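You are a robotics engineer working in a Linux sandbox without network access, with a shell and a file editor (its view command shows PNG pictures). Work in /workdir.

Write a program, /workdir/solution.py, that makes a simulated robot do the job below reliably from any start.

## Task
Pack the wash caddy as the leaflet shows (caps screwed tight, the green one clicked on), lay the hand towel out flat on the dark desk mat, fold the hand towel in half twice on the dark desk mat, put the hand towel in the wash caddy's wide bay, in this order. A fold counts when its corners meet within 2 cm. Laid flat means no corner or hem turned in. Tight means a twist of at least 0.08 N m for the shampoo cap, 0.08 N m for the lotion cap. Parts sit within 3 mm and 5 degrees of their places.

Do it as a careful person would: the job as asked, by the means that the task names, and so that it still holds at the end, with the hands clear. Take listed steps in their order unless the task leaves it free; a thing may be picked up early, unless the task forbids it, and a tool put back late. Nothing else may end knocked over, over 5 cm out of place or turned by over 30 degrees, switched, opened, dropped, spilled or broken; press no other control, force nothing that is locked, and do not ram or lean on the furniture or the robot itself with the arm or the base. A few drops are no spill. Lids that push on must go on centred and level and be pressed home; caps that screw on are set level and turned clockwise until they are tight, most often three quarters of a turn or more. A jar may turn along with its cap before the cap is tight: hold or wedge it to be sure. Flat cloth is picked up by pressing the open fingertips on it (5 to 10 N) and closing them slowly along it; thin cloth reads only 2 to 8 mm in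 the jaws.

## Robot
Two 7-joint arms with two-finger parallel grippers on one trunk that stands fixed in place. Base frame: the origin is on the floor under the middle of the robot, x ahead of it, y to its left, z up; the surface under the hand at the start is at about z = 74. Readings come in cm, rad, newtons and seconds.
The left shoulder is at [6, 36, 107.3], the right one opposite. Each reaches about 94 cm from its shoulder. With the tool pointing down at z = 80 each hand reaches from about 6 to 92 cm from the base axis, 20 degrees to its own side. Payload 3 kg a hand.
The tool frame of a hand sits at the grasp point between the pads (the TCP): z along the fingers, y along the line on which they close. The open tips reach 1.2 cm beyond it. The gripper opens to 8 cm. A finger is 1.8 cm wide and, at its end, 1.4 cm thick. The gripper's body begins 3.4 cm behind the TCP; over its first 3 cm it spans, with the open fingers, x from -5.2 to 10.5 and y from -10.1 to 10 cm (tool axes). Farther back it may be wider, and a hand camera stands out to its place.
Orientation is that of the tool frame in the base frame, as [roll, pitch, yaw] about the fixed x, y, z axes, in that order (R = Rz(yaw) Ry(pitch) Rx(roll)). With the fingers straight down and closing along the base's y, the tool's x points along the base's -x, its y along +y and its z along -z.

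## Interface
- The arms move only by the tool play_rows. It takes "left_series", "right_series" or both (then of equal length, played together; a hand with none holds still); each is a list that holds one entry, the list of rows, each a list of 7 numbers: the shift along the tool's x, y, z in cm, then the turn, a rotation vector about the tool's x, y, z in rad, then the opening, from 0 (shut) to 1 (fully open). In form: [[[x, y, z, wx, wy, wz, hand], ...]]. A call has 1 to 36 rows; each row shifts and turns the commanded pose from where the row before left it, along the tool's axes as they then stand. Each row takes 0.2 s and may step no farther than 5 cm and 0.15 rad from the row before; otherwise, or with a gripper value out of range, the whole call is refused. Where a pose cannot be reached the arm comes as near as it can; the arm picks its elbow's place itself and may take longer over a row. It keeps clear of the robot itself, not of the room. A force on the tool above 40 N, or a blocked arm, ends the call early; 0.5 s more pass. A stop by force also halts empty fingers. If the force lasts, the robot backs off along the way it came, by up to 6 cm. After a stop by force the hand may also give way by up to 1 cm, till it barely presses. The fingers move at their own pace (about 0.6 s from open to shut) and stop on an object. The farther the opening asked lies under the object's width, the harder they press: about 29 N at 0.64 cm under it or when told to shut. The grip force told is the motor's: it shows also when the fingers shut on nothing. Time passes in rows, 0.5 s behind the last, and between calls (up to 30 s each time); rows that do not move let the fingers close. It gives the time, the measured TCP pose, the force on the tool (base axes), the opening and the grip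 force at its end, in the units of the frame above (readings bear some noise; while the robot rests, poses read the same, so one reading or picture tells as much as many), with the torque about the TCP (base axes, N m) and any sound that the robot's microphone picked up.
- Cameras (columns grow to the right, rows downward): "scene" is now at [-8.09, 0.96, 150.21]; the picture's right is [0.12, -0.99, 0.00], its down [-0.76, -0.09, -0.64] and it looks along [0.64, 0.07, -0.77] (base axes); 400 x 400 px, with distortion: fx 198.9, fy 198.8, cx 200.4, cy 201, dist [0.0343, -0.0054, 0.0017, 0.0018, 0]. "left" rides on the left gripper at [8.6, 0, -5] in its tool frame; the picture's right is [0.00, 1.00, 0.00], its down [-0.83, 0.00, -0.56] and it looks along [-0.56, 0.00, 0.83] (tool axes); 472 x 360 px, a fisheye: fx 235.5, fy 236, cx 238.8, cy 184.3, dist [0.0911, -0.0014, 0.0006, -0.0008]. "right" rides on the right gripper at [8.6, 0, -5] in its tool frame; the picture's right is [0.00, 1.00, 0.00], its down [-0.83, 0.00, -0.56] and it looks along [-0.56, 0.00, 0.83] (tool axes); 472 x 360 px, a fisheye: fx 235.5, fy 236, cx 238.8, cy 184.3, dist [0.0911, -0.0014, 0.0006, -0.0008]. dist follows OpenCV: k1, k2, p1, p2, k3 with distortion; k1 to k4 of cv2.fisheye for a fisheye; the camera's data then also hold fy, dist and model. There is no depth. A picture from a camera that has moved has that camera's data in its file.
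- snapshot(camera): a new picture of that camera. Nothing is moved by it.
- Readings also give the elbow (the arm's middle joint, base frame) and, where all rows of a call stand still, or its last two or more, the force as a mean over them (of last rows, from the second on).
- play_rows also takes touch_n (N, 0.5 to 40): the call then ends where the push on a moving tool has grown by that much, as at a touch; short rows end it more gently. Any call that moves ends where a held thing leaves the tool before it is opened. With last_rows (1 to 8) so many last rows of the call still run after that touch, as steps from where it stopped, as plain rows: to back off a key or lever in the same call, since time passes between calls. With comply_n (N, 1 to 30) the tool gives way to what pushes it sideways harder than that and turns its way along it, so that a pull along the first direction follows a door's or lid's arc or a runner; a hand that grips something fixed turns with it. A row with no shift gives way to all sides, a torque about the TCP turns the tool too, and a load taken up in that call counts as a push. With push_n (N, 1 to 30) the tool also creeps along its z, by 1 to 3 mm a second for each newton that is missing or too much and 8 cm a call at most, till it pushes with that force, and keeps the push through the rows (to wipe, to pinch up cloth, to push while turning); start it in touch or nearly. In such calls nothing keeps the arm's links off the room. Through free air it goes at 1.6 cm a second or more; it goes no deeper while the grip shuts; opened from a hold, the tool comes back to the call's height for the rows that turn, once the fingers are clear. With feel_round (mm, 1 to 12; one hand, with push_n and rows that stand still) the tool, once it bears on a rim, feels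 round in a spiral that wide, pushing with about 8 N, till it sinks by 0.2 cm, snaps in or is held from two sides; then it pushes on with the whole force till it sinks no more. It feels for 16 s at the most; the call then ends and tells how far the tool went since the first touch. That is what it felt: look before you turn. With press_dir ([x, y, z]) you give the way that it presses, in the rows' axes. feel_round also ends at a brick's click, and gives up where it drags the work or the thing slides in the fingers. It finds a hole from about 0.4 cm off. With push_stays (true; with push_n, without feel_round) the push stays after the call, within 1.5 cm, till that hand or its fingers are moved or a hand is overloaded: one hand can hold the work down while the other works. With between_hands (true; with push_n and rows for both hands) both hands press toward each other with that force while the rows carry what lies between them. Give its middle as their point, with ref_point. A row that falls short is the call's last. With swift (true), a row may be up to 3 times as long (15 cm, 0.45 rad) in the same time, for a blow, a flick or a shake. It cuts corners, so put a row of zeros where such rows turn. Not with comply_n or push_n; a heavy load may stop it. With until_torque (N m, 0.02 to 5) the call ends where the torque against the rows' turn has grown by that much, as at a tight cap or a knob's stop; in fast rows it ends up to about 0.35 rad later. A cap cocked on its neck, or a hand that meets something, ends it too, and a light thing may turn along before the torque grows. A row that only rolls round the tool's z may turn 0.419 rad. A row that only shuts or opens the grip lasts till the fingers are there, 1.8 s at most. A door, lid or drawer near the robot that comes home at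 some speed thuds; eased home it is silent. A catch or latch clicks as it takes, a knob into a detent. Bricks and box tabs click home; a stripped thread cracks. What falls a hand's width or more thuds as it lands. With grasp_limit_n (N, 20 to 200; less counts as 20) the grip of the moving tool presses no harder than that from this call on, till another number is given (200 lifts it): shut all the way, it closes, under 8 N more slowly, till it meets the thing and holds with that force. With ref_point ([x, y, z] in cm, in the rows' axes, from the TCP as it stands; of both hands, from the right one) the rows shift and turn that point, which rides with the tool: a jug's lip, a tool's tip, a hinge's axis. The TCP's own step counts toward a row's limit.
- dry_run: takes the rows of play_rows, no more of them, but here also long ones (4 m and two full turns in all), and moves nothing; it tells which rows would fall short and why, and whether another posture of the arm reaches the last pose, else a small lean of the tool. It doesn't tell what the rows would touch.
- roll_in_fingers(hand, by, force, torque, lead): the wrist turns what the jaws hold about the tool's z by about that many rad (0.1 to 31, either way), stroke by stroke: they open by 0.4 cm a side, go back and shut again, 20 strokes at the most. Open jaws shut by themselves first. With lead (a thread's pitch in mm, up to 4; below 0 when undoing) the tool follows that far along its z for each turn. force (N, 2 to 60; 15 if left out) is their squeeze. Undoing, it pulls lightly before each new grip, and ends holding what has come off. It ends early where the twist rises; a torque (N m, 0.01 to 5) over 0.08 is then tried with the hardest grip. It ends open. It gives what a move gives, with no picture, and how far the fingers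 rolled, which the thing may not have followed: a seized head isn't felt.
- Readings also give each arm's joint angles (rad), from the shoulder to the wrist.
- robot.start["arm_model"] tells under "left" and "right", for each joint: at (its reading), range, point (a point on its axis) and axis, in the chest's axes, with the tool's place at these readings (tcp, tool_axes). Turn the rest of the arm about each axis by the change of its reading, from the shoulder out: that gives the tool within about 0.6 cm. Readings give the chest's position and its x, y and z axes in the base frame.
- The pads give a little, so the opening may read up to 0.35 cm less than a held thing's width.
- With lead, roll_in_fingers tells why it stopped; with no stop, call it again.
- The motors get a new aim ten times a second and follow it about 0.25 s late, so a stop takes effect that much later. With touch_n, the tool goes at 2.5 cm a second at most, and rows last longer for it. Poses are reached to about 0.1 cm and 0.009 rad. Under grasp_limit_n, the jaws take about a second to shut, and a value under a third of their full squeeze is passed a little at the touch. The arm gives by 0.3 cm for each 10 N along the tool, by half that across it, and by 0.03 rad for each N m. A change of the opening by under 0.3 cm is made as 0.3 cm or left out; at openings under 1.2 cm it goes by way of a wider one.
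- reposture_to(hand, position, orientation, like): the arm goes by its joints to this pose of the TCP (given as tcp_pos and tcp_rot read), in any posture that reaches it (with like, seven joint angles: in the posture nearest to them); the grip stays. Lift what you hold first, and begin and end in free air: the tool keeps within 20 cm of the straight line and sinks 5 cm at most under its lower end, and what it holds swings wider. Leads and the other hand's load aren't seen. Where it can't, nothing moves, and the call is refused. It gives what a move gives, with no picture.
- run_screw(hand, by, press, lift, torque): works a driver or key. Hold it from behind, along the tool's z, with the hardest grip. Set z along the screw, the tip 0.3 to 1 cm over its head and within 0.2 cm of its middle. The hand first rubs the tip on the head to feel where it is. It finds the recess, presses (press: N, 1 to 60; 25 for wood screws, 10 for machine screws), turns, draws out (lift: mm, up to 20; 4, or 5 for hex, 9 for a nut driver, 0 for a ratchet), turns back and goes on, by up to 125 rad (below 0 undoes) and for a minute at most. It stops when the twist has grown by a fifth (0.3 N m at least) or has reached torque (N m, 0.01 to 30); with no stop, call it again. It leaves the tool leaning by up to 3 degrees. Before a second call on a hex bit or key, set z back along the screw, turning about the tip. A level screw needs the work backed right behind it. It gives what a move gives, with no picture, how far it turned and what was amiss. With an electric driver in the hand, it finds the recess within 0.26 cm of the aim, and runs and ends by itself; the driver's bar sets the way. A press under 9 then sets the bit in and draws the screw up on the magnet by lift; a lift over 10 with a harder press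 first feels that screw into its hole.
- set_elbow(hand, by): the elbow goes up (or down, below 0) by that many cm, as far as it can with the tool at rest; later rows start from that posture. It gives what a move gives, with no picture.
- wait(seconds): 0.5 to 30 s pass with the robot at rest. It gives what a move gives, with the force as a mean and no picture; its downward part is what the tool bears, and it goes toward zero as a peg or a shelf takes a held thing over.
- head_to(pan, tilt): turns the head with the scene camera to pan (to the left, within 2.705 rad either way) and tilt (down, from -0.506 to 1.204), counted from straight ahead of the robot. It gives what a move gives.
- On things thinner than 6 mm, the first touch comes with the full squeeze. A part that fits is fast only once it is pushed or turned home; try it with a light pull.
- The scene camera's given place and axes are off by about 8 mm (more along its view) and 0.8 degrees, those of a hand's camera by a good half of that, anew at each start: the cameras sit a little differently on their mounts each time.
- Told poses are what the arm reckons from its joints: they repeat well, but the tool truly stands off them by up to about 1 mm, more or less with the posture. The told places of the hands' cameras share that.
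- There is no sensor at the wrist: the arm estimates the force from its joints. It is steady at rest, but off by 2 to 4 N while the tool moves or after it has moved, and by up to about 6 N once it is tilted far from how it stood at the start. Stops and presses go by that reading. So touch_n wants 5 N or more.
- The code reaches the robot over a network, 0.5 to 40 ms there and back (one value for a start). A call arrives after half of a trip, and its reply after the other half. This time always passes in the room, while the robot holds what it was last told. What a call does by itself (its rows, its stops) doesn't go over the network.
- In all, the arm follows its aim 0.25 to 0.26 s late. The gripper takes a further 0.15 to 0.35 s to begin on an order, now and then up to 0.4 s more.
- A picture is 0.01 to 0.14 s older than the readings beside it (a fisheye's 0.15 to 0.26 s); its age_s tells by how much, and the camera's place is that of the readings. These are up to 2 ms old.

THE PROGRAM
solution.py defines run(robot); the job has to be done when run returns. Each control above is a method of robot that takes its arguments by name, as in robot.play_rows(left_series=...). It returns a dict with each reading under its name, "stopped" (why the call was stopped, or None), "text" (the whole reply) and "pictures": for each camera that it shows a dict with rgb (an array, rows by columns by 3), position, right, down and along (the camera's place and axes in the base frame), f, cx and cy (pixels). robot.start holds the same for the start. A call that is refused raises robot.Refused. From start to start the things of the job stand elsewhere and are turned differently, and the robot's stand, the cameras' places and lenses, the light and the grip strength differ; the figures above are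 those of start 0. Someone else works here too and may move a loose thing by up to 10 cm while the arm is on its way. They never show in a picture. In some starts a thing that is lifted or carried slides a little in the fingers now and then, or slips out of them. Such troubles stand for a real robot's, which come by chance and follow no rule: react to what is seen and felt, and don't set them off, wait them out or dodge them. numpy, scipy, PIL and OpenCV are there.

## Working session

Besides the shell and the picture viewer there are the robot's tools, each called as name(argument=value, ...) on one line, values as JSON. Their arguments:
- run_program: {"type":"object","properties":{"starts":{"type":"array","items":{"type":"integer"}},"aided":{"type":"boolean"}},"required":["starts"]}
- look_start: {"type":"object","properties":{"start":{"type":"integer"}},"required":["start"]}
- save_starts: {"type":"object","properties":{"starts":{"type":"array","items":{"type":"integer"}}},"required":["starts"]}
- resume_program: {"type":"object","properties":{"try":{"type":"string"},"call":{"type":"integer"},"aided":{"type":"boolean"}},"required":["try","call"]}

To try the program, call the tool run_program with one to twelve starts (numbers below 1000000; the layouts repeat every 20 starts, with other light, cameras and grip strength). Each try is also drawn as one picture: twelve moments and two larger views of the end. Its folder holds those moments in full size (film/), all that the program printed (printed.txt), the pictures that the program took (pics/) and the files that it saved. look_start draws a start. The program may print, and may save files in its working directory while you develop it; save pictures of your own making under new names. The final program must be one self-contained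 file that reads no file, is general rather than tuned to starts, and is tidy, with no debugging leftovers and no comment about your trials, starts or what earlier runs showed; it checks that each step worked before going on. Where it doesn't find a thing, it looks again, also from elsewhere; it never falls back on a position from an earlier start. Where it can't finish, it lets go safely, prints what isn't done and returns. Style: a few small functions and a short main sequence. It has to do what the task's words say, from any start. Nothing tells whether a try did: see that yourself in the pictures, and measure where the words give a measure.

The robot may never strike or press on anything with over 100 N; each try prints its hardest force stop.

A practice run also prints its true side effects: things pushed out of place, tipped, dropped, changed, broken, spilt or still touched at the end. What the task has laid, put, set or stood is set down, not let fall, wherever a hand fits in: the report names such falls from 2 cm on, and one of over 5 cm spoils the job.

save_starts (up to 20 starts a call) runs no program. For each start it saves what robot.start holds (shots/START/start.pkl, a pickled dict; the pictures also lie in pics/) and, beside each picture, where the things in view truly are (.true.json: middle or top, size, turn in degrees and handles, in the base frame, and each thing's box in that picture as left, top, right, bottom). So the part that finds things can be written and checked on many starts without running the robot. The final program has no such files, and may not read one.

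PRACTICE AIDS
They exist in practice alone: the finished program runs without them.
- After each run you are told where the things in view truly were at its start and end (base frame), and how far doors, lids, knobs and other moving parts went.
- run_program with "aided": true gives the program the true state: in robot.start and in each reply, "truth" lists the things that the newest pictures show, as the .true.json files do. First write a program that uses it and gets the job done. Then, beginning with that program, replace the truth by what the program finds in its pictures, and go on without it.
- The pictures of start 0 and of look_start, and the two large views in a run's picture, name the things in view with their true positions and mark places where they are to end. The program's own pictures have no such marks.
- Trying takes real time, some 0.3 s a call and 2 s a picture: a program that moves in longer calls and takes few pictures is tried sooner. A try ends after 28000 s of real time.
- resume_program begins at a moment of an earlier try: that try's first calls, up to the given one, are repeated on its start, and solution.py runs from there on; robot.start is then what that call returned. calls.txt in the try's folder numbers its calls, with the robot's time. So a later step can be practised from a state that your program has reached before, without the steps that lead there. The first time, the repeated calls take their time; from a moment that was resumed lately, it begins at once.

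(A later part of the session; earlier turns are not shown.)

run_program(starts=[0,1,2,3,4,6,7,8,9,13,18,19], aided=true)

```text
start 0: the program ran to its end; ended at 457 s after 198 calls; force stops 0; side effects: none; picture: runs/024_start0/film.png
truly, at the start (base frame, cm): shampoo bottle middle [45.0, -27.8, 79.4], turned -90.0 degrees; lotion bottle middle [62.0, -27.8, 79.4], turned -90.0 degrees; mist bottle middle [53.5, -27.8, 80.2], turned -90.0 degrees; shampoo cap middle [53.5, -34.5, 75.4], turned -90.0 degrees; lotion cap middle [45.0, -34.5, 75.4], turned -90.0 degrees; mist cap middle [62.0, -34.5, 76.2], turned -90.0 degrees; hand towel middle [54.9, 31.5, 76.6], its own corners [[47.3, 41.1, 74.3], [59.6, 38.6, 74.3], [69.5, 27.6, 74.6], [53.3, 38.6, 76.8]], 23% lying open; dark desk mat top [58.5, 9.0, 74.0], turned -90.0 degrees; wash caddy's wide bay top [53.5, -2.4, 74.6], turned -90.0 degrees; wash caddy middle [53.5, -7.0, 76.3], turned -90.0 degrees; wash caddy leaflet middle [81.2, -4.0, 87.3], turned -86.0 degrees; bottle tray middle [53.5, -31.0, 74.6], turned -90.0 degrees
truly, at the end (base frame, cm): shampoo bottle middle [45.0, -27.8, 79.4], turned -90.0 degrees; lotion bottle middle [62.0, -27.8, 79.4], turned -90.0 degrees; mist bottle middle [53.5, -27.8, 80.2], turned -90.0 degrees; shampoo cap middle [53.5, -34.5, 75.4], turned -90.0 degrees; lotion cap middle [45.0, -34.5, 75.4], turned -90.0 degrees; mist cap middle [62.0, -34.5, 76.2], turned -90.0 degrees; hand towel middle [52.5, -2.4, 76.0], its own corners [[43.2, -10.3, 75.7], [42.5, -9.2, 75.0], [45.3, -9.9, 76.8], [43.4, -8.7, 76.1]], 26% lying open; dark desk mat top [58.5, 9.0, 74.0], turned -90.0 degrees; wash caddy's wide bay top [53.5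, -2.4, 74.6], turned -90.0 degrees; wash caddy middle [53.5, -7.0, 76.3], turned -90.0 degrees; bottle tray middle [53.5, -31.0, 74.6], turned -90.0 degrees; wash caddy leaflet middle [81.2, -4.0, 87.3], turned -86.0 degrees
truly, parts that move: socket bar switch turns from -6 (shut) to 6 (open) degrees: -6 at the start, -6 to -6 on the way, -6 at the end

start 1: the program ran to its end; ended at 435 s after 188 calls; force stops 0; side effects: none; picture: runs/024_start1/film.png
truly, at the start (base frame, cm): shampoo bottle middle [50.0, -42.8, 79.4], turned -90.0 degrees; lotion bottle middle [67.0, -42.8, 79.4], turned -90.0 degrees; mist bottle middle [58.5, -42.8, 80.2], turned -90.0 degrees; shampoo cap middle [58.5, -49.5, 75.4], turned -90.0 degrees; lotion cap middle [50.0, -49.5, 75.4], turned -90.0 degrees; mist cap middle [67.0, -49.5, 76.2], turned -90.0 degrees; hand towel middle [59.9, 16.5, 76.6], its own corners [[52.3, 26.1, 74.3], [64.6, 23.6, 74.3], [74.5, 12.6, 74.6], [58.3, 23.6, 76.8]], 23% lying open; dark desk mat top [63.5, -6.0, 74.0], turned -90.0 degrees; wash caddy's wide bay top [58.5, -17.4, 74.6], turned -90.0 degrees; wash caddy middle [58.5, -22.0, 76.3], turned -90.0 degrees; bottle tray middle [58.5, -46.0, 74.6], turned -90.0 degrees; wash caddy leaflet middle [86.7, -20.3, 87.3], turned -92.0 degrees
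truly, at the end (base frame, cm): shampoo bottle middle [50.0, -42.8, 79.4], turned -90.0 degrees; lotion bottle middle [67.0, -42.8, 79.4], turned -90.0 degrees; mist bottle middle [58.5, -42.8, 80.2], turned -90.0 degrees; shampoo cap middle [58.5, -49.5, 75.4], turned -90.0 degrees; lotion cap middle [50.0, -49.5, 75.4], turned -90.0 degrees; mist cap middle [67.0, -49.5, 76.2], turned -90.0 degrees; hand towel middle [57.7, -18.3, 76.0], its own corners [[50.3, -26.2, 76.5], [48.3, -24.4, 76.7], [48.9, -26.2, 75.8], [49.4, -26.0, 74.9]], 25% lying open; dark desk mat top [63.5, -6.0, 74.0], turned -90.0 degrees; wash caddy's wide bay top [58.5, -17.4, 74.6], turned -90.0 degrees; wash caddy middle [58.5, -22.0, 76.3], turned -90.0 degrees; bottle tray middle [58.5, -46.0, 74.6], turned -90.0 degrees; wash caddy leaflet middle [86.7, -20.3, 87.3], turned -92.0 degrees
truly, parts that move: socket bar switch turns from -6 (shut) to 6 (open) degrees: -6 at the start, -6 to -6 on the way, -6 at the end

start 2: the program ran to its end; ended at 384 s after 169 calls; force stops 0; side effects: none; picture: runs/024_start2/film.png
truly, at the start (base frame, cm): shampoo bottle middle [45.0, -32.8, 79.4], turned -90.0 degrees; lotion bottle middle [62.0, -32.8, 79.4], turned -90.0 degrees; mist bottle middle [53.5, -32.8, 80.2], turned -90.0 degrees; shampoo cap middle [53.5, -39.5, 75.4], turned -90.0 degrees; lotion cap middle [45.0, -39.5, 75.4], turned -90.0 degrees; mist cap middle [62.0, -39.5, 76.2], turned -90.0 degrees; hand towel middle [54.9, 26.5, 76.6], its own corners [[47.3, 36.1, 74.3], [59.6, 33.6, 74.3], [69.5, 22.6, 74.6], [53.3, 33.6, 76.8]], 23% lying open; dark desk mat top [58.5, 4.0, 74.0], turned -90.0 degrees; wash caddy's wide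 bay top [53.5, -7.4, 74.6], turned -90.0 degrees; bottle tray middle [53.5, -36.0, 74.6], turned -90.0 degrees; wash caddy middle [53.5, -12.0, 76.3], turned -90.0 degrees; wash caddy leaflet middle [82.3, -11.5, 87.3], turned -92.0 degrees
truly, at the end (base frame, cm): shampoo bottle middle [45.0, -32.8, 79.4], turned -90.0 degrees; lotion bottle middle [62.0, -32.8, 79.4], turned -90.0 degrees; mist bottle middle [53.5, -32.8, 80.2], turned -90.0 degrees; shampoo cap middle [53.5, -39.5, 75.4], turned -90.0 degrees; lotion cap middle [45.0, -39.5, 75.4], turned -90.0 degrees; mist cap middle [62.0, -39.5, 76.2], turned -90.0 degrees; hand towel middle [52.7, -7.9, 75.8], its own corners [[45.3, -16.1, 76.8], [45.1, -16.2, 76.2], [43.9, -16.1, 75.5], [44.0, -15.6, 74.9]], 26% lying open; dark desk mat top [58.5, 4.0, 74.0], turned -90.0 degrees; wash caddy's wide bay top [53.5, -7.4, 74.6], turned -90.0 degrees; wash caddy middle [53.5, -12.0, 76.3], turned -90.0 degrees; bottle tray middle [53.5, -36.0, 74.6], turned -90.0 degrees; wash caddy leaflet middle [82.3, -11.5, 87.3], turned -92.0 degrees
truly, parts that move: socket bar switch turns from -6 (shut) to 6 (open) degrees: -6 at the start, -6 to -6 on the way, -6 at the end

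start 3: the program ran to its end; ended at 388 s after 169 calls; force stops 0; side effects: none; picture: runs/024_start3/film.png
truly, at the start (base frame, cm): shampoo bottle middle [45.0, -47.8, 79.4], turned -90.0 degrees; lotion bottle middle [62.0, -47.8, 79.4], turned -90.0 degrees; mist bottle middle [53.5, -47.8, 80.2], turned -90.0 degrees; shampoo cap middle [53.5, -54.5, 75.4], turned -90.0 degrees; lotion cap middle [45.0, -54.5, 75.4], turned -90.0 degrees; mist cap middle [62.0, -54.5, 76.2], turned -90.0 degrees; hand towel middle [54.9, 11.5, 76.6], its own corners [[47.3, 21.1, 74.3], [59.6, 18.6, 74.3], [69.5, 7.6, 74.6], [53.3, 18.6, 76.8]], 23% lying open; dark desk mat top [58.5, -11.0, 74.0], turned -90.0 degrees; wash caddy's wide bay top [53.5, -22.4, 74.6], turned -90.0 degrees; bottle tray middle [53.5, -51.0, 74.6], turned -90.0 degrees; wash caddy middle [53.5, -27.0, 76.3], turned -90.0 degrees; wash caddy leaflet middle [82.9, -26.4, 87.3], turned -93.0 degrees; socket bar switch middle [93.9, 14.8, 82.1], turned to -6.0 degrees (shut -6.0, open 6.0)
truly, at the end (base frame, cm): shampoo bottle middle [45.0, -47.8, 79.4], turned -90.0 degrees; lotion bottle middle [62.0, -47.8, 79.4], turned -90.0 degrees; mist bottle middle [53.5, -47.8, 80.2], turned -90.0 degrees; shampoo cap middle [53.5, -54.5, 75.4], turned -90.0 degrees; lotion cap middle [45.0, -54.5, 75.4], turned -90.0 degrees; mist cap middle [62.0, -54.5, 76.2], turned -90.0 degrees; hand towel middle [53.1, -20.3, 75.9], its own corners [[44.3, -27.5, 76.1], [44.3, -26.9, 77.7], [45.9, -29.3, 75.2], [44.3, -28.0, 75.3]], 26% lying open; dark desk mat top [58.5, -11.0, 74.0], turned -90.0 degrees; wash caddy's wide bay top [53.5, -22.4, 74.6], turned -90.0 degrees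; wash caddy middle [53.5, -27.0, 76.3], turned -90.0 degrees; bottle tray middle [53.5, -51.0, 74.6], turned -90.0 degrees; wash caddy leaflet middle [82.9, -26.4, 87.3], turned -93.0 degrees
truly, parts that move: socket bar switch turns from -6 (shut) to 6 (open) degrees: -6 at the start, -6 to -6 on the way, -6 at the end

start 4: the program ran to its end; ended at 389 s after 169 calls; force stops 0; side effects: none; picture: runs/024_start4/film.png
truly, at the start (base frame, cm): shampoo bottle middle [40.0, -37.8, 79.4], turned -90.0 degrees; lotion bottle middle [57.0, -37.8, 79.4], turned -90.0 degrees; mist bottle middle [48.5, -37.8, 80.2], turned -90.0 degrees; shampoo cap middle [48.5, -44.5, 75.4], turned -90.0 degrees; lotion cap middle [40.0, -44.5, 75.4], turned -90.0 degrees; mist cap middle [57.0, -44.5, 76.2], turned -90.0 degrees; hand towel middle [49.9, 21.5, 76.6], its own corners [[42.3, 31.1, 74.3], [54.6, 28.6, 74.3], [64.5, 17.6, 74.6], [48.3, 28.6, 76.8]], 23% lying open; dark desk mat top [53.5, -1.0, 74.0], turned -90.0 degrees; wash caddy's wide bay top [48.5, -12.4, 74.6], turned -90.0 degrees; wash caddy middle [48.5, -17.0, 76.3], turned -90.0 degrees; bottle tray middle [48.5, -41.0, 74.6], turned -90.0 degrees; socket bar switch middle [88.9, 24.8, 82.1], turned to -6.0 degrees (shut -6.0, open 6.0); wash caddy leaflet middle [78.2, -13.7, 87.3], turned -99.0 degrees
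truly, at the end (base frame, cm): shampoo bottle middle [40.0, -37.8, 79.4], turned -90.0 degrees; lotion bottle middle [57.0, -37.8, 79.4], turned -90.0 degrees; mist bottle middle [48.5, -37.8, 80.2], turned -90.0 degrees; shampoo cap middle [48.5, -44.5, 75.4], turned -90.0 degrees; lotion cap middle [40.0, -44.5, 75.4], turned -90.0 degrees; mist cap middle [57.0, -44.5, 76.2], turned -90.0 degrees; hand towel middle [46.8, -11.9, 76.3], its own corners [[40.0, -20.4, 75.4], [40.0, -19.3, 76.0], [43.0, -19.3, 75.1], [38.7, -19.5, 74.9]], 23% lying open; dark desk mat top [53.5, -1.0, 74.0], turned -90.0 degrees; wash caddy's wide bay top [48.5, -12.4, 74.6], turned -90.0 degrees; wash caddy middle [48.5, -17.0, 76.3], turned -90.0 degrees; bottle tray middle [48.5, -41.0, 74.6], turned -90.0 degrees; wash caddy leaflet middle [78.2, -13.7, 87.3], turned -99.0 degrees
truly, parts that move: socket bar switch turns from -6 (shut) to 6 (open) degrees: -6 at the start, -6 to -6 on the way, -6 at the end

start 6: the program ran to its end; ended at 357 s after 149 calls; force stops 0; side effects: none; picture: runs/024_start6/film.png
truly, at the start (base frame, cm): shampoo bottle middle [35.0, -47.8, 79.4], turned -90.0 degrees; lotion bottle middle [52.0, -47.8, 79.4], turned -90.0 degrees; mist bottle middle [43.5, -47.8, 80.2], turned -90.0 degrees; shampoo cap middle [43.5, -54.5, 75.4], turned -90.0 degrees; lotion cap middle [35.0, -54.5, 75.4], turned -90.0 degrees; mist cap middle [52.0, -54.5, 76.2], turned -90.0 degrees; hand towel middle [44.9, 11.5, 76.6], its own corners [[37.3, 21.1, 74.3], [49.6, 18.6, 74.3], [59.5, 7.6, 74.6], [43.3, 18.6, 76.8]], 23% lying open; dark desk mat top [48.5, -11.0, 74.0], turned -90.0 degrees; wash caddy's wide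 bay top [43.5, -22.4, 74.6], turned -90.0 degrees; wash caddy middle [43.5, -27.0, 76.3], turned -90.0 degrees; socket bar switch middle [83.9, 14.8, 82.1], turned to -6.0 degrees (shut -6.0, open 6.0); wash caddy leaflet middle [71.5, -25.4, 87.3], turned -92.0 degrees; bottle tray middle [43.5, -51.0, 74.6], turned -90.0 degrees
truly, at the end (base frame, cm): shampoo bottle middle [35.0, -47.8, 79.4], turned -90.0 degrees; lotion bottle middle [52.0, -47.8, 79.4], turned -90.0 degrees; mist bottle middle [43.5, -47.8, 80.2], turned -90.0 degrees; shampoo cap middle [43.5, -54.5, 75.4], turned -90.0 degrees; lotion cap middle [35.0, -54.5, 75.4], turned -90.0 degrees; mist cap middle [52.0, -54.5, 76.2], turned -90.0 degrees; hand towel middle [33.3, -23.5, 77.9], its own corners [[33.2, -30.9, 74.9], [23.2, -28.5, 73.7], [38.9, -30.9, 74.9], [35.1, -31.6, 75.1]], 17% lying open; dark desk mat top [48.5, -11.0, 74.0], turned -90.0 degrees; wash caddy's wide bay top [43.5, -22.4, 74.6], turned -90.0 degrees; wash caddy middle [43.5, -27.0, 76.3], turned -90.0 degrees; bottle tray middle [43.5, -51.0, 74.6], turned -90.0 degrees; wash caddy leaflet middle [71.5, -25.4, 87.3], turned -92.0 degrees
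truly, parts that move: socket bar switch turns from -6 (shut) to 6 (open) degrees: -6 at the start, -6 to -6 on the way, -6 at the end
a pose was out of reach
give up a pose was out of reach

start 7: the program ran to its end; ended at 390 s after 170 calls; force stops 0; side effects: none; picture: runs/024_start7/film.png
truly, at the start (base frame, cm): shampoo bottle middle [40.0, -47.8, 79.4], turned -90.0 degrees; lotion bottle middle [57.0, -47.8, 79.4], turned -90.0 degrees; mist bottle middle [48.5, -47.8, 80.2], turned -90.0 degrees; shampoo cap middle [48.5, -54.5, 75.4], turned -90.0 degrees; lotion cap middle [40.0, -54.5, 75.4], turned -90.0 degrees; mist cap middle [57.0, -54.5, 76.2], turned -90.0 degrees; hand towel middle [49.9, 11.5, 76.6], its own corners [[42.3, 21.1, 74.3], [54.6, 18.6, 74.3], [64.5, 7.6, 74.6], [48.3, 18.6, 76.8]], 23% lying open; dark desk mat top [53.5, -11.0, 74.0], turned -90.0 degrees; wash caddy's wide bay top [48.5, -22.4, 74.6], turned -90.0 degrees; wash caddy middle [48.5, -27.0, 76.3], turned -90.0 degrees; socket bar switch middle [88.9, 14.8, 82.1], turned to -6.0 degrees (shut -6.0, open 6.0); bottle tray middle [48.5, -51.0, 74.6], turned -90.0 degrees; wash caddy leaflet middle [75.5, -28.0, 87.3], turned -90.0 degrees
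truly, at the end (base frame, cm): shampoo bottle middle [40.0, -47.8, 79.4], turned -90.0 degrees; lotion bottle middle [57.0, -47.8, 79.4], turned -90.0 degrees; mist bottle middle [48.5, -47.8, 80.2], turned -90.0 degrees; shampoo cap middle [48.5, -54.5, 75.4], turned -90.0 degrees; lotion cap middle [40.0, -54.5, 75.4], turned -90.0 degrees; mist cap middle [57.0, -54.5, 76.2], turned -90.0 degrees; hand towel middle [49.6, -21.8, 76.8], its own corners [[41.6, -27.6, 77.1], [42.0, -27.5, 78.7], [43.9, -29.1, 74.9], [43.1, -27.8, 74.9]], 19% lying open; dark desk mat top [53.5, -11.0, 74.0], turned -90.0 degrees; wash caddy's wide bay top [48.5, -22.4, 74.6], turned -90.0 degrees; wash caddy middle [48.5, -27.0, 76.3], turned -90.0 degrees; bottle tray middle [48.5, -51.0, 74.6], turned -90.0 degrees; wash caddy leaflet middle [75.5, -28.0, 87.3], turned -90.0 degrees
truly, parts that move: socket bar switch turns from -6 (shut) to 6 (open) degrees: -6 at the start, -6 to -6 on the way, -6 at the end

start 8: the program ran to its end; ended at 383 s after 169 calls; force stops 0; side effects: none; picture: runs/024_start8/film.png
truly, at the start (base frame, cm): shampoo bottle middle [45.0, -37.8, 79.4], turned -90.0 degrees; lotion bottle middle [62.0, -37.8, 79.4], turned -90.0 degrees; mist bottle middle [53.5, -37.8, 80.2], turned -90.0 degrees; shampoo cap middle [53.5, -44.5, 75.4], turned -90.0 degrees; lotion cap middle [45.0, -44.5, 75.4], turned -90.0 degrees; mist cap middle [62.0, -44.5, 76.2], turned -90.0 degrees; hand towel middle [54.9, 21.5, 76.6], its own corners [[47.3, 31.1, 74.3], [59.6, 28.6, 74.3], [69.5, 17.6, 74.6], [53.3, 28.6, 76.8]], 23% lying open; dark desk mat top [58.5, -1.0, 74.0], turned -90.0 degrees; wash caddy's wide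 bay top [53.5, -12.4, 74.6], turned -90.0 degrees; wash caddy middle [53.5, -17.0, 76.3], turned -90.0 degrees; bottle tray middle [53.5, -41.0, 74.6], turned -90.0 degrees; wash caddy leaflet middle [80.3, -16.0, 87.3], turned -88.0 degrees; socket bar switch middle [93.9, 24.8, 82.1], turned to -6.0 degrees (shut -6.0, open 6.0)
truly, at the end (base frame, cm): shampoo bottle middle [45.0, -37.8, 79.4], turned -90.0 degrees; lotion bottle middle [62.0, -37.8, 79.4], turned -90.0 degrees; mist bottle middle [53.5, -37.8, 80.2], turned -90.0 degrees; shampoo cap middle [53.5, -44.5, 75.4], turned -90.0 degrees; lotion cap middle [45.0, -44.5, 75.4], turned -90.0 degrees; mist cap middle [62.0, -44.5, 76.2], turned -90.0 degrees; hand towel middle [53.3, -12.7, 75.9], its own corners [[43.8, -19.6, 75.7], [43.9, -19.3, 76.8], [46.4, -21.7, 75.8], [43.7, -19.9, 74.9]], 26% lying open; dark desk mat top [58.5, -1.0, 74.0], turned -90.0 degrees; wash caddy's wide bay top [53.5, -12.4, 74.6], turned -90.0 degrees; wash caddy middle [53.5, -17.0, 76.3], turned -90.0 degrees; bottle tray middle [53.5, -41.0, 74.6], turned -90.0 degrees; wash caddy leaflet middle [80.3, -16.0, 87.3], turned -88.0 degrees
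truly, parts that move: socket bar switch turns from -6 (shut) to 6 (open) degrees: -6 at the start, -6 to -6 on the way, -6 at the end

start 9: the program ran to its end; ended at 386 s after 172 calls; force stops 0; side effects: none; picture: runs/024_start9/film.png
truly, at the start (base frame, cm): shampoo bottle middle [35.0, -32.8, 79.4], turned -90.0 degrees; lotion bottle middle [52.0, -32.8, 79.4], turned -90.0 degrees; mist bottle middle [43.5, -32.8, 80.2], turned -90.0 degrees; shampoo cap middle [43.5, -39.5, 75.4], turned -90.0 degrees; lotion cap middle [35.0, -39.5, 75.4], turned -90.0 degrees; mist cap middle [52.0, -39.5, 76.2], turned -90.0 degrees; hand towel middle [44.9, 26.5, 76.6], its own corners [[37.3, 36.1, 74.3], [49.6, 33.6, 74.3], [59.5, 22.6, 74.6], [43.3, 33.6, 76.8]], 23% lying open; dark desk mat top [48.5, 4.0, 74.0], turned -90.0 degrees; wash caddy's wide bay top [43.5, -7.4, 74.6], turned -90.0 degrees; wash caddy leaflet middle [70.5, -13.0, 87.3], turned -90.0 degrees; socket bar switch middle [83.9, 29.8, 82.1], turned to -6.0 degrees (shut -6.0, open 6.0); bottle tray middle [43.5, -36.0, 74.6], turned -90.0 degrees; wash caddy middle [43.5, -12.0, 76.3], turned -90.0 degrees
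truly, at the end (base frame, cm): shampoo bottle middle [35.0, -32.8, 79.4], turned -90.0 degrees; lotion bottle middle [52.0, -32.8, 79.4], turned -90.0 degrees; mist bottle middle [43.5, -32.8, 80.2], turned -90.0 degrees; shampoo cap middle [43.5, -39.5, 75.4], turned -90.0 degrees; lotion cap middle [35.0, -39.5, 75.4], turned -90.0 degrees; mist cap middle [52.0, -39.5, 76.2], turned -90.0 degrees; hand towel middle [41.7, -6.2, 76.2], its own corners [[33.7, -12.3, 76.1], [33.5, -12.3, 77.2], [32.2, -14.0, 75.2], [31.6, -11.2, 75.5]], 23% lying open; dark desk mat top [48.5, 4.0, 74.0], turned -90.0 degrees; wash caddy's wide bay top [43.5, -7.4, 74.6], turned -90.0 degrees; wash caddy middle [43.5, -12.0, 76.3], turned -90.0 degrees; bottle tray middle [43.5, -36.0, 74.6], turned -90.0 degrees; wash caddy leaflet middle [70.5, -13.0, 87.3], turned -90.0 degrees
truly, parts that move: socket bar switch turns from -6 (shut) to 6 (open) degrees: -6 at the start, -6 to -6 on the way, -6 at the end

start 13: the program ran to its end; ended at 395 s after 171 calls; force stops 0; side effects: none; picture: runs/024_start13/film.png
truly, at the start (base frame, cm): shampoo bottle middle [35.0, -37.8, 79.4], turned -90.0 degrees; lotion bottle middle [52.0, -37.8, 79.4], turned -90.0 degrees; mist bottle middle [43.5, -37.8, 80.2], turned -90.0 degrees; shampoo cap middle [43.5, -44.5, 75.4], turned -90.0 degrees; lotion cap middle [35.0, -44.5, 75.4], turned -90.0 degrees; mist cap middle [52.0, -44.5, 76.2], turned -90.0 degrees; hand towel middle [44.9, 21.5, 76.6], its own corners [[37.3, 31.1, 74.3], [49.6, 28.6, 74.3], [59.5, 17.6, 74.6], [43.3, 28.6, 76.8]], 23% lying open; dark desk mat top [48.5, -1.0, 74.0], turned -90.0 degrees; wash caddy's wide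 bay top [43.5, -12.4, 74.6], turned -90.0 degrees; wash caddy middle [43.5, -17.0, 76.3], turned -90.0 degrees; wash caddy leaflet middle [71.8, -15.1, 87.3], turned -84.0 degrees; bottle tray middle [43.5, -41.0, 74.6], turned -90.0 degrees; socket bar switch middle [83.9, 24.8, 82.1], turned to -6.0 degrees (shut -6.0, open 6.0)
truly, at the end (base frame, cm): shampoo bottle middle [35.0, -37.8, 79.4], turned -90.0 degrees; lotion bottle middle [52.0, -37.8, 79.4], turned -90.0 degrees; mist bottle middle [43.5, -37.8, 80.2], turned -90.0 degrees; shampoo cap middle [43.5, -44.5, 75.4], turned -90.0 degrees; lotion cap middle [35.0, -44.5, 75.4], turned -90.0 degrees; mist cap middle [52.0, -44.5, 76.2], turned -90.0 degrees; hand towel middle [41.9, -12.3, 75.9], its own corners [[33.1, -20.4, 75.9], [34.6, -20.1, 77.3], [33.9, -20.2, 74.9], [32.8, -19.5, 75.5]], 25% lying open; dark desk mat top [48.5, -1.0, 74.0], turned -90.0 degrees; wash caddy's wide bay top [43.5, -12.4, 74.6], turned -90.0 degrees; wash caddy middle [43.5, -17.0, 76.3], turned -90.0 degrees; bottle tray middle [43.5, -41.0, 74.6], turned -90.0 degrees; wash caddy leaflet middle [71.8, -15.1, 87.3], turned -84.0 degrees
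truly, parts that move: socket bar switch turns from -6 (shut) to 6 (open) degrees: -6 at the start, -6 to -6 on the way, -6 at the end

start 18: the program ran to its end; ended at 394 s after 170 calls; force stops 0; side effects: none; picture: runs/024_start18/film.png
truly, at the start (base frame, cm): shampoo bottle middle [45.0, -42.8, 79.4], turned -90.0 degrees; lotion bottle middle [62.0, -42.8, 79.4], turned -90.0 degrees; mist bottle middle [53.5, -42.8, 80.2], turned -90.0 degrees; shampoo cap middle [53.5, -49.5, 75.4], turned -90.0 degrees; lotion cap middle [45.0, -49.5, 75.4], turned -90.0 degrees; mist cap middle [62.0, -49.5, 76.2], turned -90.0 degrees; hand towel middle [54.9, 16.5, 76.6], its own corners [[47.3, 26.1, 74.3], [59.6, 23.6, 74.3], [69.5, 12.6, 74.6], [53.3, 23.6, 76.8]], 23% lying open; dark desk mat top [58.5, -6.0, 74.0], turned -90.0 degrees; wash caddy's wide bay top [53.5, -17.4, 74.6], turned -90.0 degrees; wash caddy middle [53.5, -22.0, 76.3], turned -90.0 degrees; bottle tray middle [53.5, -46.0, 74.6], turned -90.0 degrees; wash caddy leaflet middle [83.1, -19.7, 87.3], turned -98.0 degrees; socket bar switch middle [93.9, 19.8, 82.1], turned to -6.0 degrees (shut -6.0, open 6.0)
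truly, at the end (base frame, cm): shampoo bottle middle [45.0, -42.8, 79.4], turned -90.0 degrees; lotion bottle middle [62.0, -42.8, 79.4], turned -90.0 degrees; mist bottle middle [53.5, -42.8, 80.2], turned -90.0 degrees; shampoo cap middle [53.5, -49.5, 75.4], turned -90.0 degrees; lotion cap middle [45.0, -49.5, 75.4], turned -90.0 degrees; mist cap middle [62.0, -49.5, 76.2], turned -90.0 degrees; hand towel middle [49.1, -18.6, 76.6], its own corners [[45.1, -25.8, 76.2], [44.8, -25.5, 77.0], [37.8, -25.4, 75.7], [44.5, -26.5, 75.7]], 26% lying open; dark desk mat top [58.5, -6.0, 74.0], turned -90.0 degrees; wash caddy's wide bay top [53.5, -17.4, 74.6], turned -90.0 degrees; wash caddy middle [53.5, -22.0, 76.3], turned -90.0 degrees; bottle tray middle [53.5, -46.0, 74.6], turned -90.0 degrees; wash caddy leaflet middle [83.1, -19.7, 87.3], turned -98.0 degrees
truly, parts that move: socket bar switch turns from -6 (shut) to 6 (open) degrees: -6 at the start, -6 to -6 on the way, -6 at the end

start 19: the program ran to its end; ended at 394 s after 169 calls; force stops 0; side effects: none; picture: runs/024_start19/film.png
truly, at the start (base frame, cm): shampoo bottle middle [50.0, -47.8, 79.4], turned -90.0 degrees; lotion bottle middle [67.0, -47.8, 79.4], turned -90.0 degrees; mist bottle middle [58.5, -47.8, 80.2], turned -90.0 degrees; shampoo cap middle [58.5, -54.5, 75.4], turned -90.0 degrees; lotion cap middle [50.0, -54.5, 75.4], turned -90.0 degrees; mist cap middle [67.0, -54.5, 76.2], turned -90.0 degrees; hand towel middle [59.9, 11.5, 76.6], its own corners [[52.3, 21.1, 74.3], [64.6, 18.6, 74.3], [74.5, 7.6, 74.6], [58.3, 18.6, 76.8]], 23% lying open; dark desk mat top [63.5, -11.0, 74.0], turned -90.0 degrees; wash caddy's wide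 bay top [58.5, -22.4, 74.6], turned -90.0 degrees; wash caddy middle [58.5, -27.0, 76.3], turned -90.0 degrees; bottle tray middle [58.5, -51.0, 74.6], turned -90.0 degrees; wash caddy leaflet middle [87.0, -24.2, 87.3], turned -83.0 degrees; socket bar switch middle [98.9, 14.8, 82.1], turned to -6.0 degrees (shut -6.0, open 6.0)
truly, at the end (base frame, cm): shampoo bottle middle [50.0, -47.8, 79.4], turned -90.0 degrees; lotion bottle middle [67.0, -47.8, 79.4], turned -90.0 degrees; mist bottle middle [58.5, -47.8, 80.2], turned -90.0 degrees; shampoo cap middle [58.5, -54.5, 75.4], turned -90.0 degrees; lotion cap middle [50.0, -54.5, 75.4], turned -90.0 degrees; mist cap middle [67.0, -54.5, 76.2], turned -90.0 degrees; hand towel middle [56.3, -21.4, 76.1], its own corners [[48.5, -29.2, 76.3], [49.9, -29.1, 77.2], [48.1, -30.8, 74.9], [48.2, -29.4, 75.6]], 25% lying open; dark desk mat top [63.5, -11.0, 74.0], turned -90.0 degrees; wash caddy's wide bay top [58.5, -22.4, 74.6], turned -90.0 degrees; wash caddy middle [58.5, -27.0, 76.3], turned -90.0 degrees; bottle tray middle [58.5, -51.0, 74.6], turned -90.0 degrees; wash caddy leaflet middle [87.0, -24.2, 87.3], turned -83.0 degrees
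truly, parts that move: socket bar switch turns from -6 (shut) to 6 (open) degrees: -6 at the start, -6 to -6 on the way, -6 at the end
```

```bash
cd /workdir; python3 st.py 024; echo; python3 xl.py 024
```

```text
0 tdtdhhFFB flat(26.3,40.9,26.3,39.6) sk-1.9 F1 R(-0.2,-0.0,2.2) L(-0.1,-1.3,2.0) | F2 C(-0.1,0.1)B(-1.2,-0.7)A(-0.9,0.1) z1.9 M1.3 | F3 C(1.1,0.7)B(-0.5,0.9)A(0.7,2.8) z1.8 M2.9
1 tdhdhFFB flat(27.7,41.2,25.9,41.7) sk-0.2 F1 R(-0.2,-0.2,2.4) L(-0.4,-1.0,1.0) | F2 C(0.5,-0.3)B(-0.7,-1.1)A(-0.0,0.1) z2.3 M1.5 | F3 C(0.2,-0.5)B(-1.6,-1.1)A(0.2,0.9) z1.8 M2.7
2 tdhhFFB flat(27.4,41.4,27.4,41.5) sk0.4 F1 R(-0.6,-0.1,2.0) L(0.6,-1.1,2.0) | F2 C(-0.3,-0.2)B(-0.5,-0.1)A(-1.1,-0.0) z2.0 M1.1 | F3 C(0.5,-0.1)B(0.6,1.1)A(0.5,1.3) z1.9 M1.4
3 tdhhFFB flat(27.1,41.3,27.8,41.4) sk0.4 F1 R(-0.6,-0.5,1.5) L(1.0,-1.6,2.1) | F2 C(-0.8,-0.6)B(-0.8,-0.4)A(-2.1,-0.6) z2.3 M2.2 | F3 C(-1.3,-1.6)B(-1.8,-1.6)A(-2.4,-1.6) z2.5 M2.9
4 tdhhFFB flat(27.6,41.4,27.7,41.5) sk0.7 F1 R(-0.5,-0.1,1.6) L(0.9,-1.3,2.4) | F2 C(-0.3,-0.1)B(-0.2,-0.3)A(-1.5,-0.2) z2.5 M1.5 | F3 C(0.2,-4.3)B(1.1,-3.0)A(0.0,-3.0) z1.1 M4.3
6 tdhhFFB[a pose was out of reach][a pose was out of reach] flat(27.1,41.0,27.8,41.8) sk0.2 F1 R(-1.0,-0.4,2.0) L(0.6,-1.4,2.4) | F2 C(-0.6,-0.4)B(-1.0,-0.8)A(-2.2,-0.9) z2.3 M2.4
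7 tdhhFFB flat(27.1,41.2,27.7,41.2) sk0.8 F1 R(-0.5,-0.4,1.6) L(0.2,-1.2,2.3) | F2 C(-0.6,-0.4)B(-0.4,-0.6)A(-1.0,-0.4) z2.5 M1.0 | F3 C(-1.3,-0.8)B(-1.5,-2.3)A(-1.6,-1.9) z3.8 M2.7
8 tdhhFFB flat(27.3,41.5,27.3,41.4) sk0.4 F1 R(-0.4,-0.3,1.6) L(0.6,-1.0,2.0) | F2 C(-0.4,-0.3)B(-0.6,-0.7)A(-1.0,-0.6) z2.4 M1.2 | F3 C(-1.8,-2.7)B(-2.1,-2.6)A(-2.4,-2.5) z1.9 M3.5
9 tdhhFFB flat(27.4,41.2,27.9,41.3) sk0.6 F1 R(-1.6,-0.1,0.8) L(-0.1,-1.9,2.6) | F2 C(-1.8,-0.2)B(-0.6,0.8)A(-1.2,0.1) z1.8 M1.8 | F3 C(-2.8,-0.6)B(-1.7,1.5)A(-1.7,1.3) z2.0 M2.9
13 tdfhFFB flat(27.2,41.4,27.7,41.2) sk0.5 F1 R(-0.6,-0.3,1.7) L(0.4,-1.1,2.0) | F2 C(-0.4,-0.2)B(-0.4,-0.6)A(-0.8,-0.2) z2.5 M0.8 | F3 C(-0.7,-1.1)B(0.2,-0.8)A(-0.1,0.7) z2.4 M1.9
18 tdhhFFB flat(27.6,41.2,27.3,41.4) sk0.5 F1 R(-0.4,-0.6,1.6) L(0.3,-1.4,2.2) | F2 C(-0.4,-0.6)B(-0.6,-0.4)A(-1.2,-0.5) z2.2 M1.3 | F3 C(1.1,6.7)B(0.4,7.3)A(0.1,7.0) z1.3 M7.3
19 tdhhFFB flat(27.5,41.4,27.4,41.7) sk-0.2 F1 R(-0.2,-0.5,1.6) L(0.2,-1.3,2.0) | F2 C(-0.2,-0.5)B(0.1,-0.8)A(-0.3,-0.5) z2.4 M0.8 | F3 C(-1.4,0.1)B(-1.6,0.4)A(-1.7,1.8) z2.3 M2.5

0 lat3=0 d3=2.5 pre (-0.1, 0.1)(-1.2,-0.7)(-0.9, 0.0) a2.2 b1.9 c3.1 d2.7 e2.3 f2.2 g3.5 h2.8
1 lat3=2 d3=2.5 pre ( 0.5,-0.2)(-0.7,-1.2)(-0.0, 0.1) b2.3 c2.5 d2.7 e2.5 f2.5 g2.4 h2.7 a2.6
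2 lat3=3.5 d3=2.5 pre (-0.3,-0.2)(-0.5,-0.1)(-1.1,-0.0) c1.0 d2.9 e0.9 f1.5 g0.9 h1.2 a1.3 b1.1
3 lat3=0 d3=2.5 pre (-0.8,-0.6)(-0.8,-0.4)(-2.1,-0.7) d2.5 e2.5 f2.9 g1.7 h2.3 a2.1 b1.9 c2.8
4 lat3=2 d3=2.5 pre (-0.3,-0.1)(-0.2,-0.3)(-1.5,-0.2) e1.4 f1.5 g1.3 h1.7 a1.4 b1.1 c1.7 d4.4
6 lat3=3.5 d3=2.5 pre (-0.6,-0.4)(-1.0,-0.8)(-2.1,-1.0) g2.4 h2.4 a2.4 b1.5
7 lat3=0 d3=2.5 pre (-0.6,-0.4)(-0.4,-0.6)(-1.0,-0.3) h3.2 a3.1 b2.1 c3.1 d3.0 e3.4 f2.6 g3.4
8 lat3=2 d3=2.5 pre (-0.4,-0.3)(-0.6,-0.7)(-1.0,-0.6) a6.7 b0.8 c3.0 d5.6 e4.1 f5.4 g5.9 h3.5
9 lat3=0 d3=2.5 pre (-1.8,-0.2)(-0.6, 0.8)(-1.2, 0.1) b3.9 c5.2 d3.8 e2.8 f3.2 g2.7 h2.8 a2.8
13 lat3=2 d3=2.5 pre (-0.4,-0.2)(-0.4,-0.6)(-0.8,-0.2) f2.2 g1.3 h3.6 a3.0 b1.4 c2.7 d4.2 e2.0
18 lat3=3.5 d3=2.5 pre (-0.4,-0.6)(-0.6,-0.4)(-1.2,-0.5) c2.5 d2.4 e5.2 f4.6 g6.2 h6.7 a5.9 b7.4
19 lat3=3.5 d3=2.5 pre (-0.2,-0.5)( 0.0,-0.8)(-0.3,-0.5) d1.6 e2.0 f1.5 g2.1 h1.9 a1.5 b2.1 c2.3
('Xa', -9, 0) 12 all( 1.2, 0.5) CBA (-0.4,-0.4)(-0.0,-0.1)( 0.2, 0.2) sd ( 1.0, 2.7, 1.2, 2.5, 1.2, 2.5) Mch,M ( 1.7, 2.5)
('Xb', -9, 0) 12 all( 1.3, 0.1) CBA ( 0.1, 0.1)( 0.1, 0.3)( 0.5, 0.7) sd ( 0.6, 2.0, 1.0, 2.1, 1.1, 2.1) Mch,M ( 1.3, 1.9)
('Xc', -9, 0) 11 all( 2.6, 1.5) CBA (-0.3,-1.0)(-0.7,-0.6)(-0.4,-0.5) sd ( 0.4, 1.0, 1.0, 1.0, 1.1, 1.3) Mch,M ( 1.8, 2.7)
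('Xd', -9, 0) 11 all( 1.3, 0.8) CBA (-0.1,-0.9)(-0.2,-1.4)( 0.2,-0.9) sd ( 0.5, 2.1, 1.1, 2.0, 1.1, 2.3) Mch,M ( 2.7, 2.9)
('Xe', -9, 0) 11 all( 1.4, 0.4) CBA (-0.2,-0.7)( 0.1,-0.4)( 0.6, 0.3) sd ( 0.9, 1.7, 1.0, 2.0, 1.0, 2.2) Mch,M ( 1.8, 2.5)
('Xf', -9, 0) 11 all( 1.2, 0.4) CBA (-0.0,-1.1)( 0.5,-0.4)( 0.6,-0.2) sd ( 1.0, 2.2, 1.3, 2.0, 1.3, 2.2) Mch,M ( 1.8, 2.5)
('Xg', -9, 0) 12 all( 1.4, 1.2) CBA (-0.0,-0.4)( 0.1, 0.0)( 0.2, 0.3) sd ( 1.0, 2.2, 1.1, 2.5, 1.1, 2.6) Mch,M ( 1.5, 2.4)
('Xh', -9, 0) 12 all( 1.0, 0.2) CBA (-0.6,-0.5)(-0.2,-0.3)( 0.1, 0.1) sd ( 0.9, 2.4, 1.2, 2.1, 1.3, 2.2) Mch,M ( 1.6, 2.7)
('Xa', 0, 2.5) 4 all(-0.4,-0.3) CBA (-0.6,-0.4)(-0.6,-0.2)( 0.1, 0.3) sd ( 1.0, 0.8, 0.9, 1.2, 1.0, 1.6) Mch,M ( 2.1, 2.5)
('Xb', 0, 2.5) 4 all(-0.2,-0.5) CBA (-0.3,-0.0)(-0.5,-0.0)(-0.2,-0.1) sd ( 0.4, 0.6, 1.0, 0.7, 1.3, 1.1) Mch,M ( 1.6, 2.0)
('Xc', 0, 2.5) 4 all( 1.4, 1.1) CBA (-0.3,-1.0)(-0.8,-1.7)(-0.3,-1.8) sd ( 0.4, 1.0, 1.1, 0.8, 1.4, 1.3) Mch,M ( 2.2, 3.1)
('Xd', 0, 2.5) 4 all( 0.1,-0.1) CBA (-0.3,-0.9)(-0.7,-1.3)(-0.1,-0.8) sd ( 0.6, 1.1, 1.2, 1.2, 1.5, 1.6) Mch,M ( 2.6, 2.8)
('Xe', 0, 2.5) 4 all(-0.1,-0.2) CBA (-0.3,-0.8)(-0.6,-0.9)(-0.1,-0.8) sd ( 0.5, 0.8, 0.8, 1.1, 1.1, 1.7) Mch,M ( 2.1, 2.7)
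('Xf', 0, 2.5) 4 all(-0.2,-0.6) CBA (-0.9,-1.0)(-0.4,-0.6)( 0.2,-0.3) sd ( 0.9, 0.8, 1.1, 1.2, 1.1, 1.6) Mch,M ( 2.1, 2.7)
('Xg', 0, 2.5) 4 all( 0.0, 0.9) CBA (-0.6,-0.6)(-0.6, 0.0)( 0.1, 0.6) sd ( 0.8, 1.0, 0.9, 1.8, 1.1, 1.9) Mch,M ( 2.1, 3.0)
('Xh', 0, 2.5) 4 all(-0.6,-0.5) CBA (-0.6,-0.7)(-0.6,-0.4)( 0.1,-0.1) sd ( 0.8, 0.6, 0.8, 1.5, 1.0, 1.9) Mch,M ( 2.0, 2.8)
('Xa', 2, 2.5) 4 all( 1.8, 1.0) CBA (-0.4,-1.8)( 0.2,-1.2)( 0.2,-0.7) sd ( 0.1, 2.3, 0.5, 2.4, 0.3, 2.5) Mch,M ( 2.1, 2.8)
('Xb', 2, 2.5) 4 all( 1.8, 0.5) CBA ( 0.2, 0.1)( 0.6, 0.2)( 0.5, 0.7) sd ( 0.2, 0.1, 0.3, 0.3, 0.3, 0.4) Mch,M ( 1.1, 1.2)
('Xc', 2, 2.5) 4 all( 3.0, 1.7) CBA (-0.2,-1.8)(-0.2,-1.2)(-0.1,-0.9) sd ( 0.3, 0.8, 0.4, 0.8, 0.5, 0.9) Mch,M ( 1.8, 2.6)
('Xd', 2, 2.5) 4 all( 1.8, 1.6) CBA ( 0.1,-4.1)( 0.7,-3.3)( 0.7,-2.9) sd ( 0.4, 2.2, 0.6, 2.1, 0.5, 2.6) Mch,M ( 4.1, 4.3)
('Xe', 2, 2.5) 4 all( 2.0, 0.8) CBA (-0.3,-0.6)( 0.2,-0.1)( 0.4, 0.3) sd ( 0.9, 1.3, 0.9, 1.4, 0.8, 1.6) Mch,M ( 1.9, 2.2)
('Xf', 2, 2.5) 4 all( 1.7, 1.0) CBA ( 0.0,-1.5)( 0.3,-1.1)( 0.6,-1.0) sd ( 0.3, 1.7, 0.3, 1.7, 0.5, 2.0) Mch,M ( 1.6, 2.3)
('Xg', 2, 2.5) 4 all( 1.8, 1.2) CBA (-0.0,-0.5)(-0.2,-0.2)( 0.0,-0.1) sd ( 0.3, 2.1, 0.3, 2.1, 0.3, 2.5) Mch,M ( 1.0, 1.8)
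('Xh', 2, 2.5) 4 all( 1.7, 0.6) CBA (-0.8,-1.8)(-0.4,-1.3)( 0.0,-1.2) sd ( 0.3, 1.1, 0.5, 1.1, 0.5, 1.2) Mch,M ( 2.1, 3.1)
('Xa', 3.5, 2.5) 4 all( 2.1, 0.7) CBA ( 0.6, 0.0)( 0.2, 0.5)( 0.6, 0.9) sd ( 1.1, 2.8, 1.7, 2.2, 1.7, 2.3) Mch,M ( 1.3, 2.0)
('Xb', 3.5, 2.5) 4 all( 2.3, 0.4) CBA ( 0.8, 1.0)( 0.6, 1.3)( 1.1, 1.7) sd ( 0.7, 2.9, 0.8, 3.0, 0.8, 2.8) Mch,M ( 2.1, 1.8)
('Xc', 3.5, 2.5) 3 all( 3.6, 1.8) CBA (-0.4,-0.2)(-1.3,-0.1)(-1.2,-0.2) sd ( 0.5, 0.3, 0.6, 0.6, 0.8, 1.0) Mch,M ( 1.3, 2.3)
('Xd', 3.5, 2.5) 3 all( 2.3, 0.9) CBA (-0.1,-0.4)(-0.5, 0.4)(-0.4, 1.2) sd ( 0.2, 1.6, 0.3, 1.9, 0.9, 1.5) Mch,M ( 2.1, 2.4)
('Xe', 3.5, 2.5) 3 all( 2.4, 0.7) CBA ( 0.3,-0.5)( 0.1,-0.2)( 0.9, 0.7) sd ( 1.3, 2.3, 1.1, 2.7, 1.1, 2.3) Mch,M ( 1.5, 2.0)
('Xf', 3.5, 2.5) 3 all( 2.3, 1.0) CBA ( 1.1,-0.2)( 0.8, 0.3)( 1.4, 1.3) sd ( 1.2, 2.6, 1.6, 1.8, 1.7, 1.7) Mch,M ( 1.5, 1.5)
('Xg', 3.5, 2.5) 4 all( 2.2, 1.5) CBA ( 0.3, 0.5)( 0.3, 0.8)( 0.7, 1.3) sd ( 1.3, 2.2, 1.4, 2.5, 1.4, 2.6) Mch,M ( 1.7, 2.2)
('Xh', 3.5, 2.5) 4 all( 1.9, 0.6) CBA ( 0.6,-0.1)( 0.2, 0.3)( 0.6, 0.8) sd ( 1.1, 3.2, 1.6, 2.3, 1.7, 2.4) Mch,M ( 1.4, 2.1)
```

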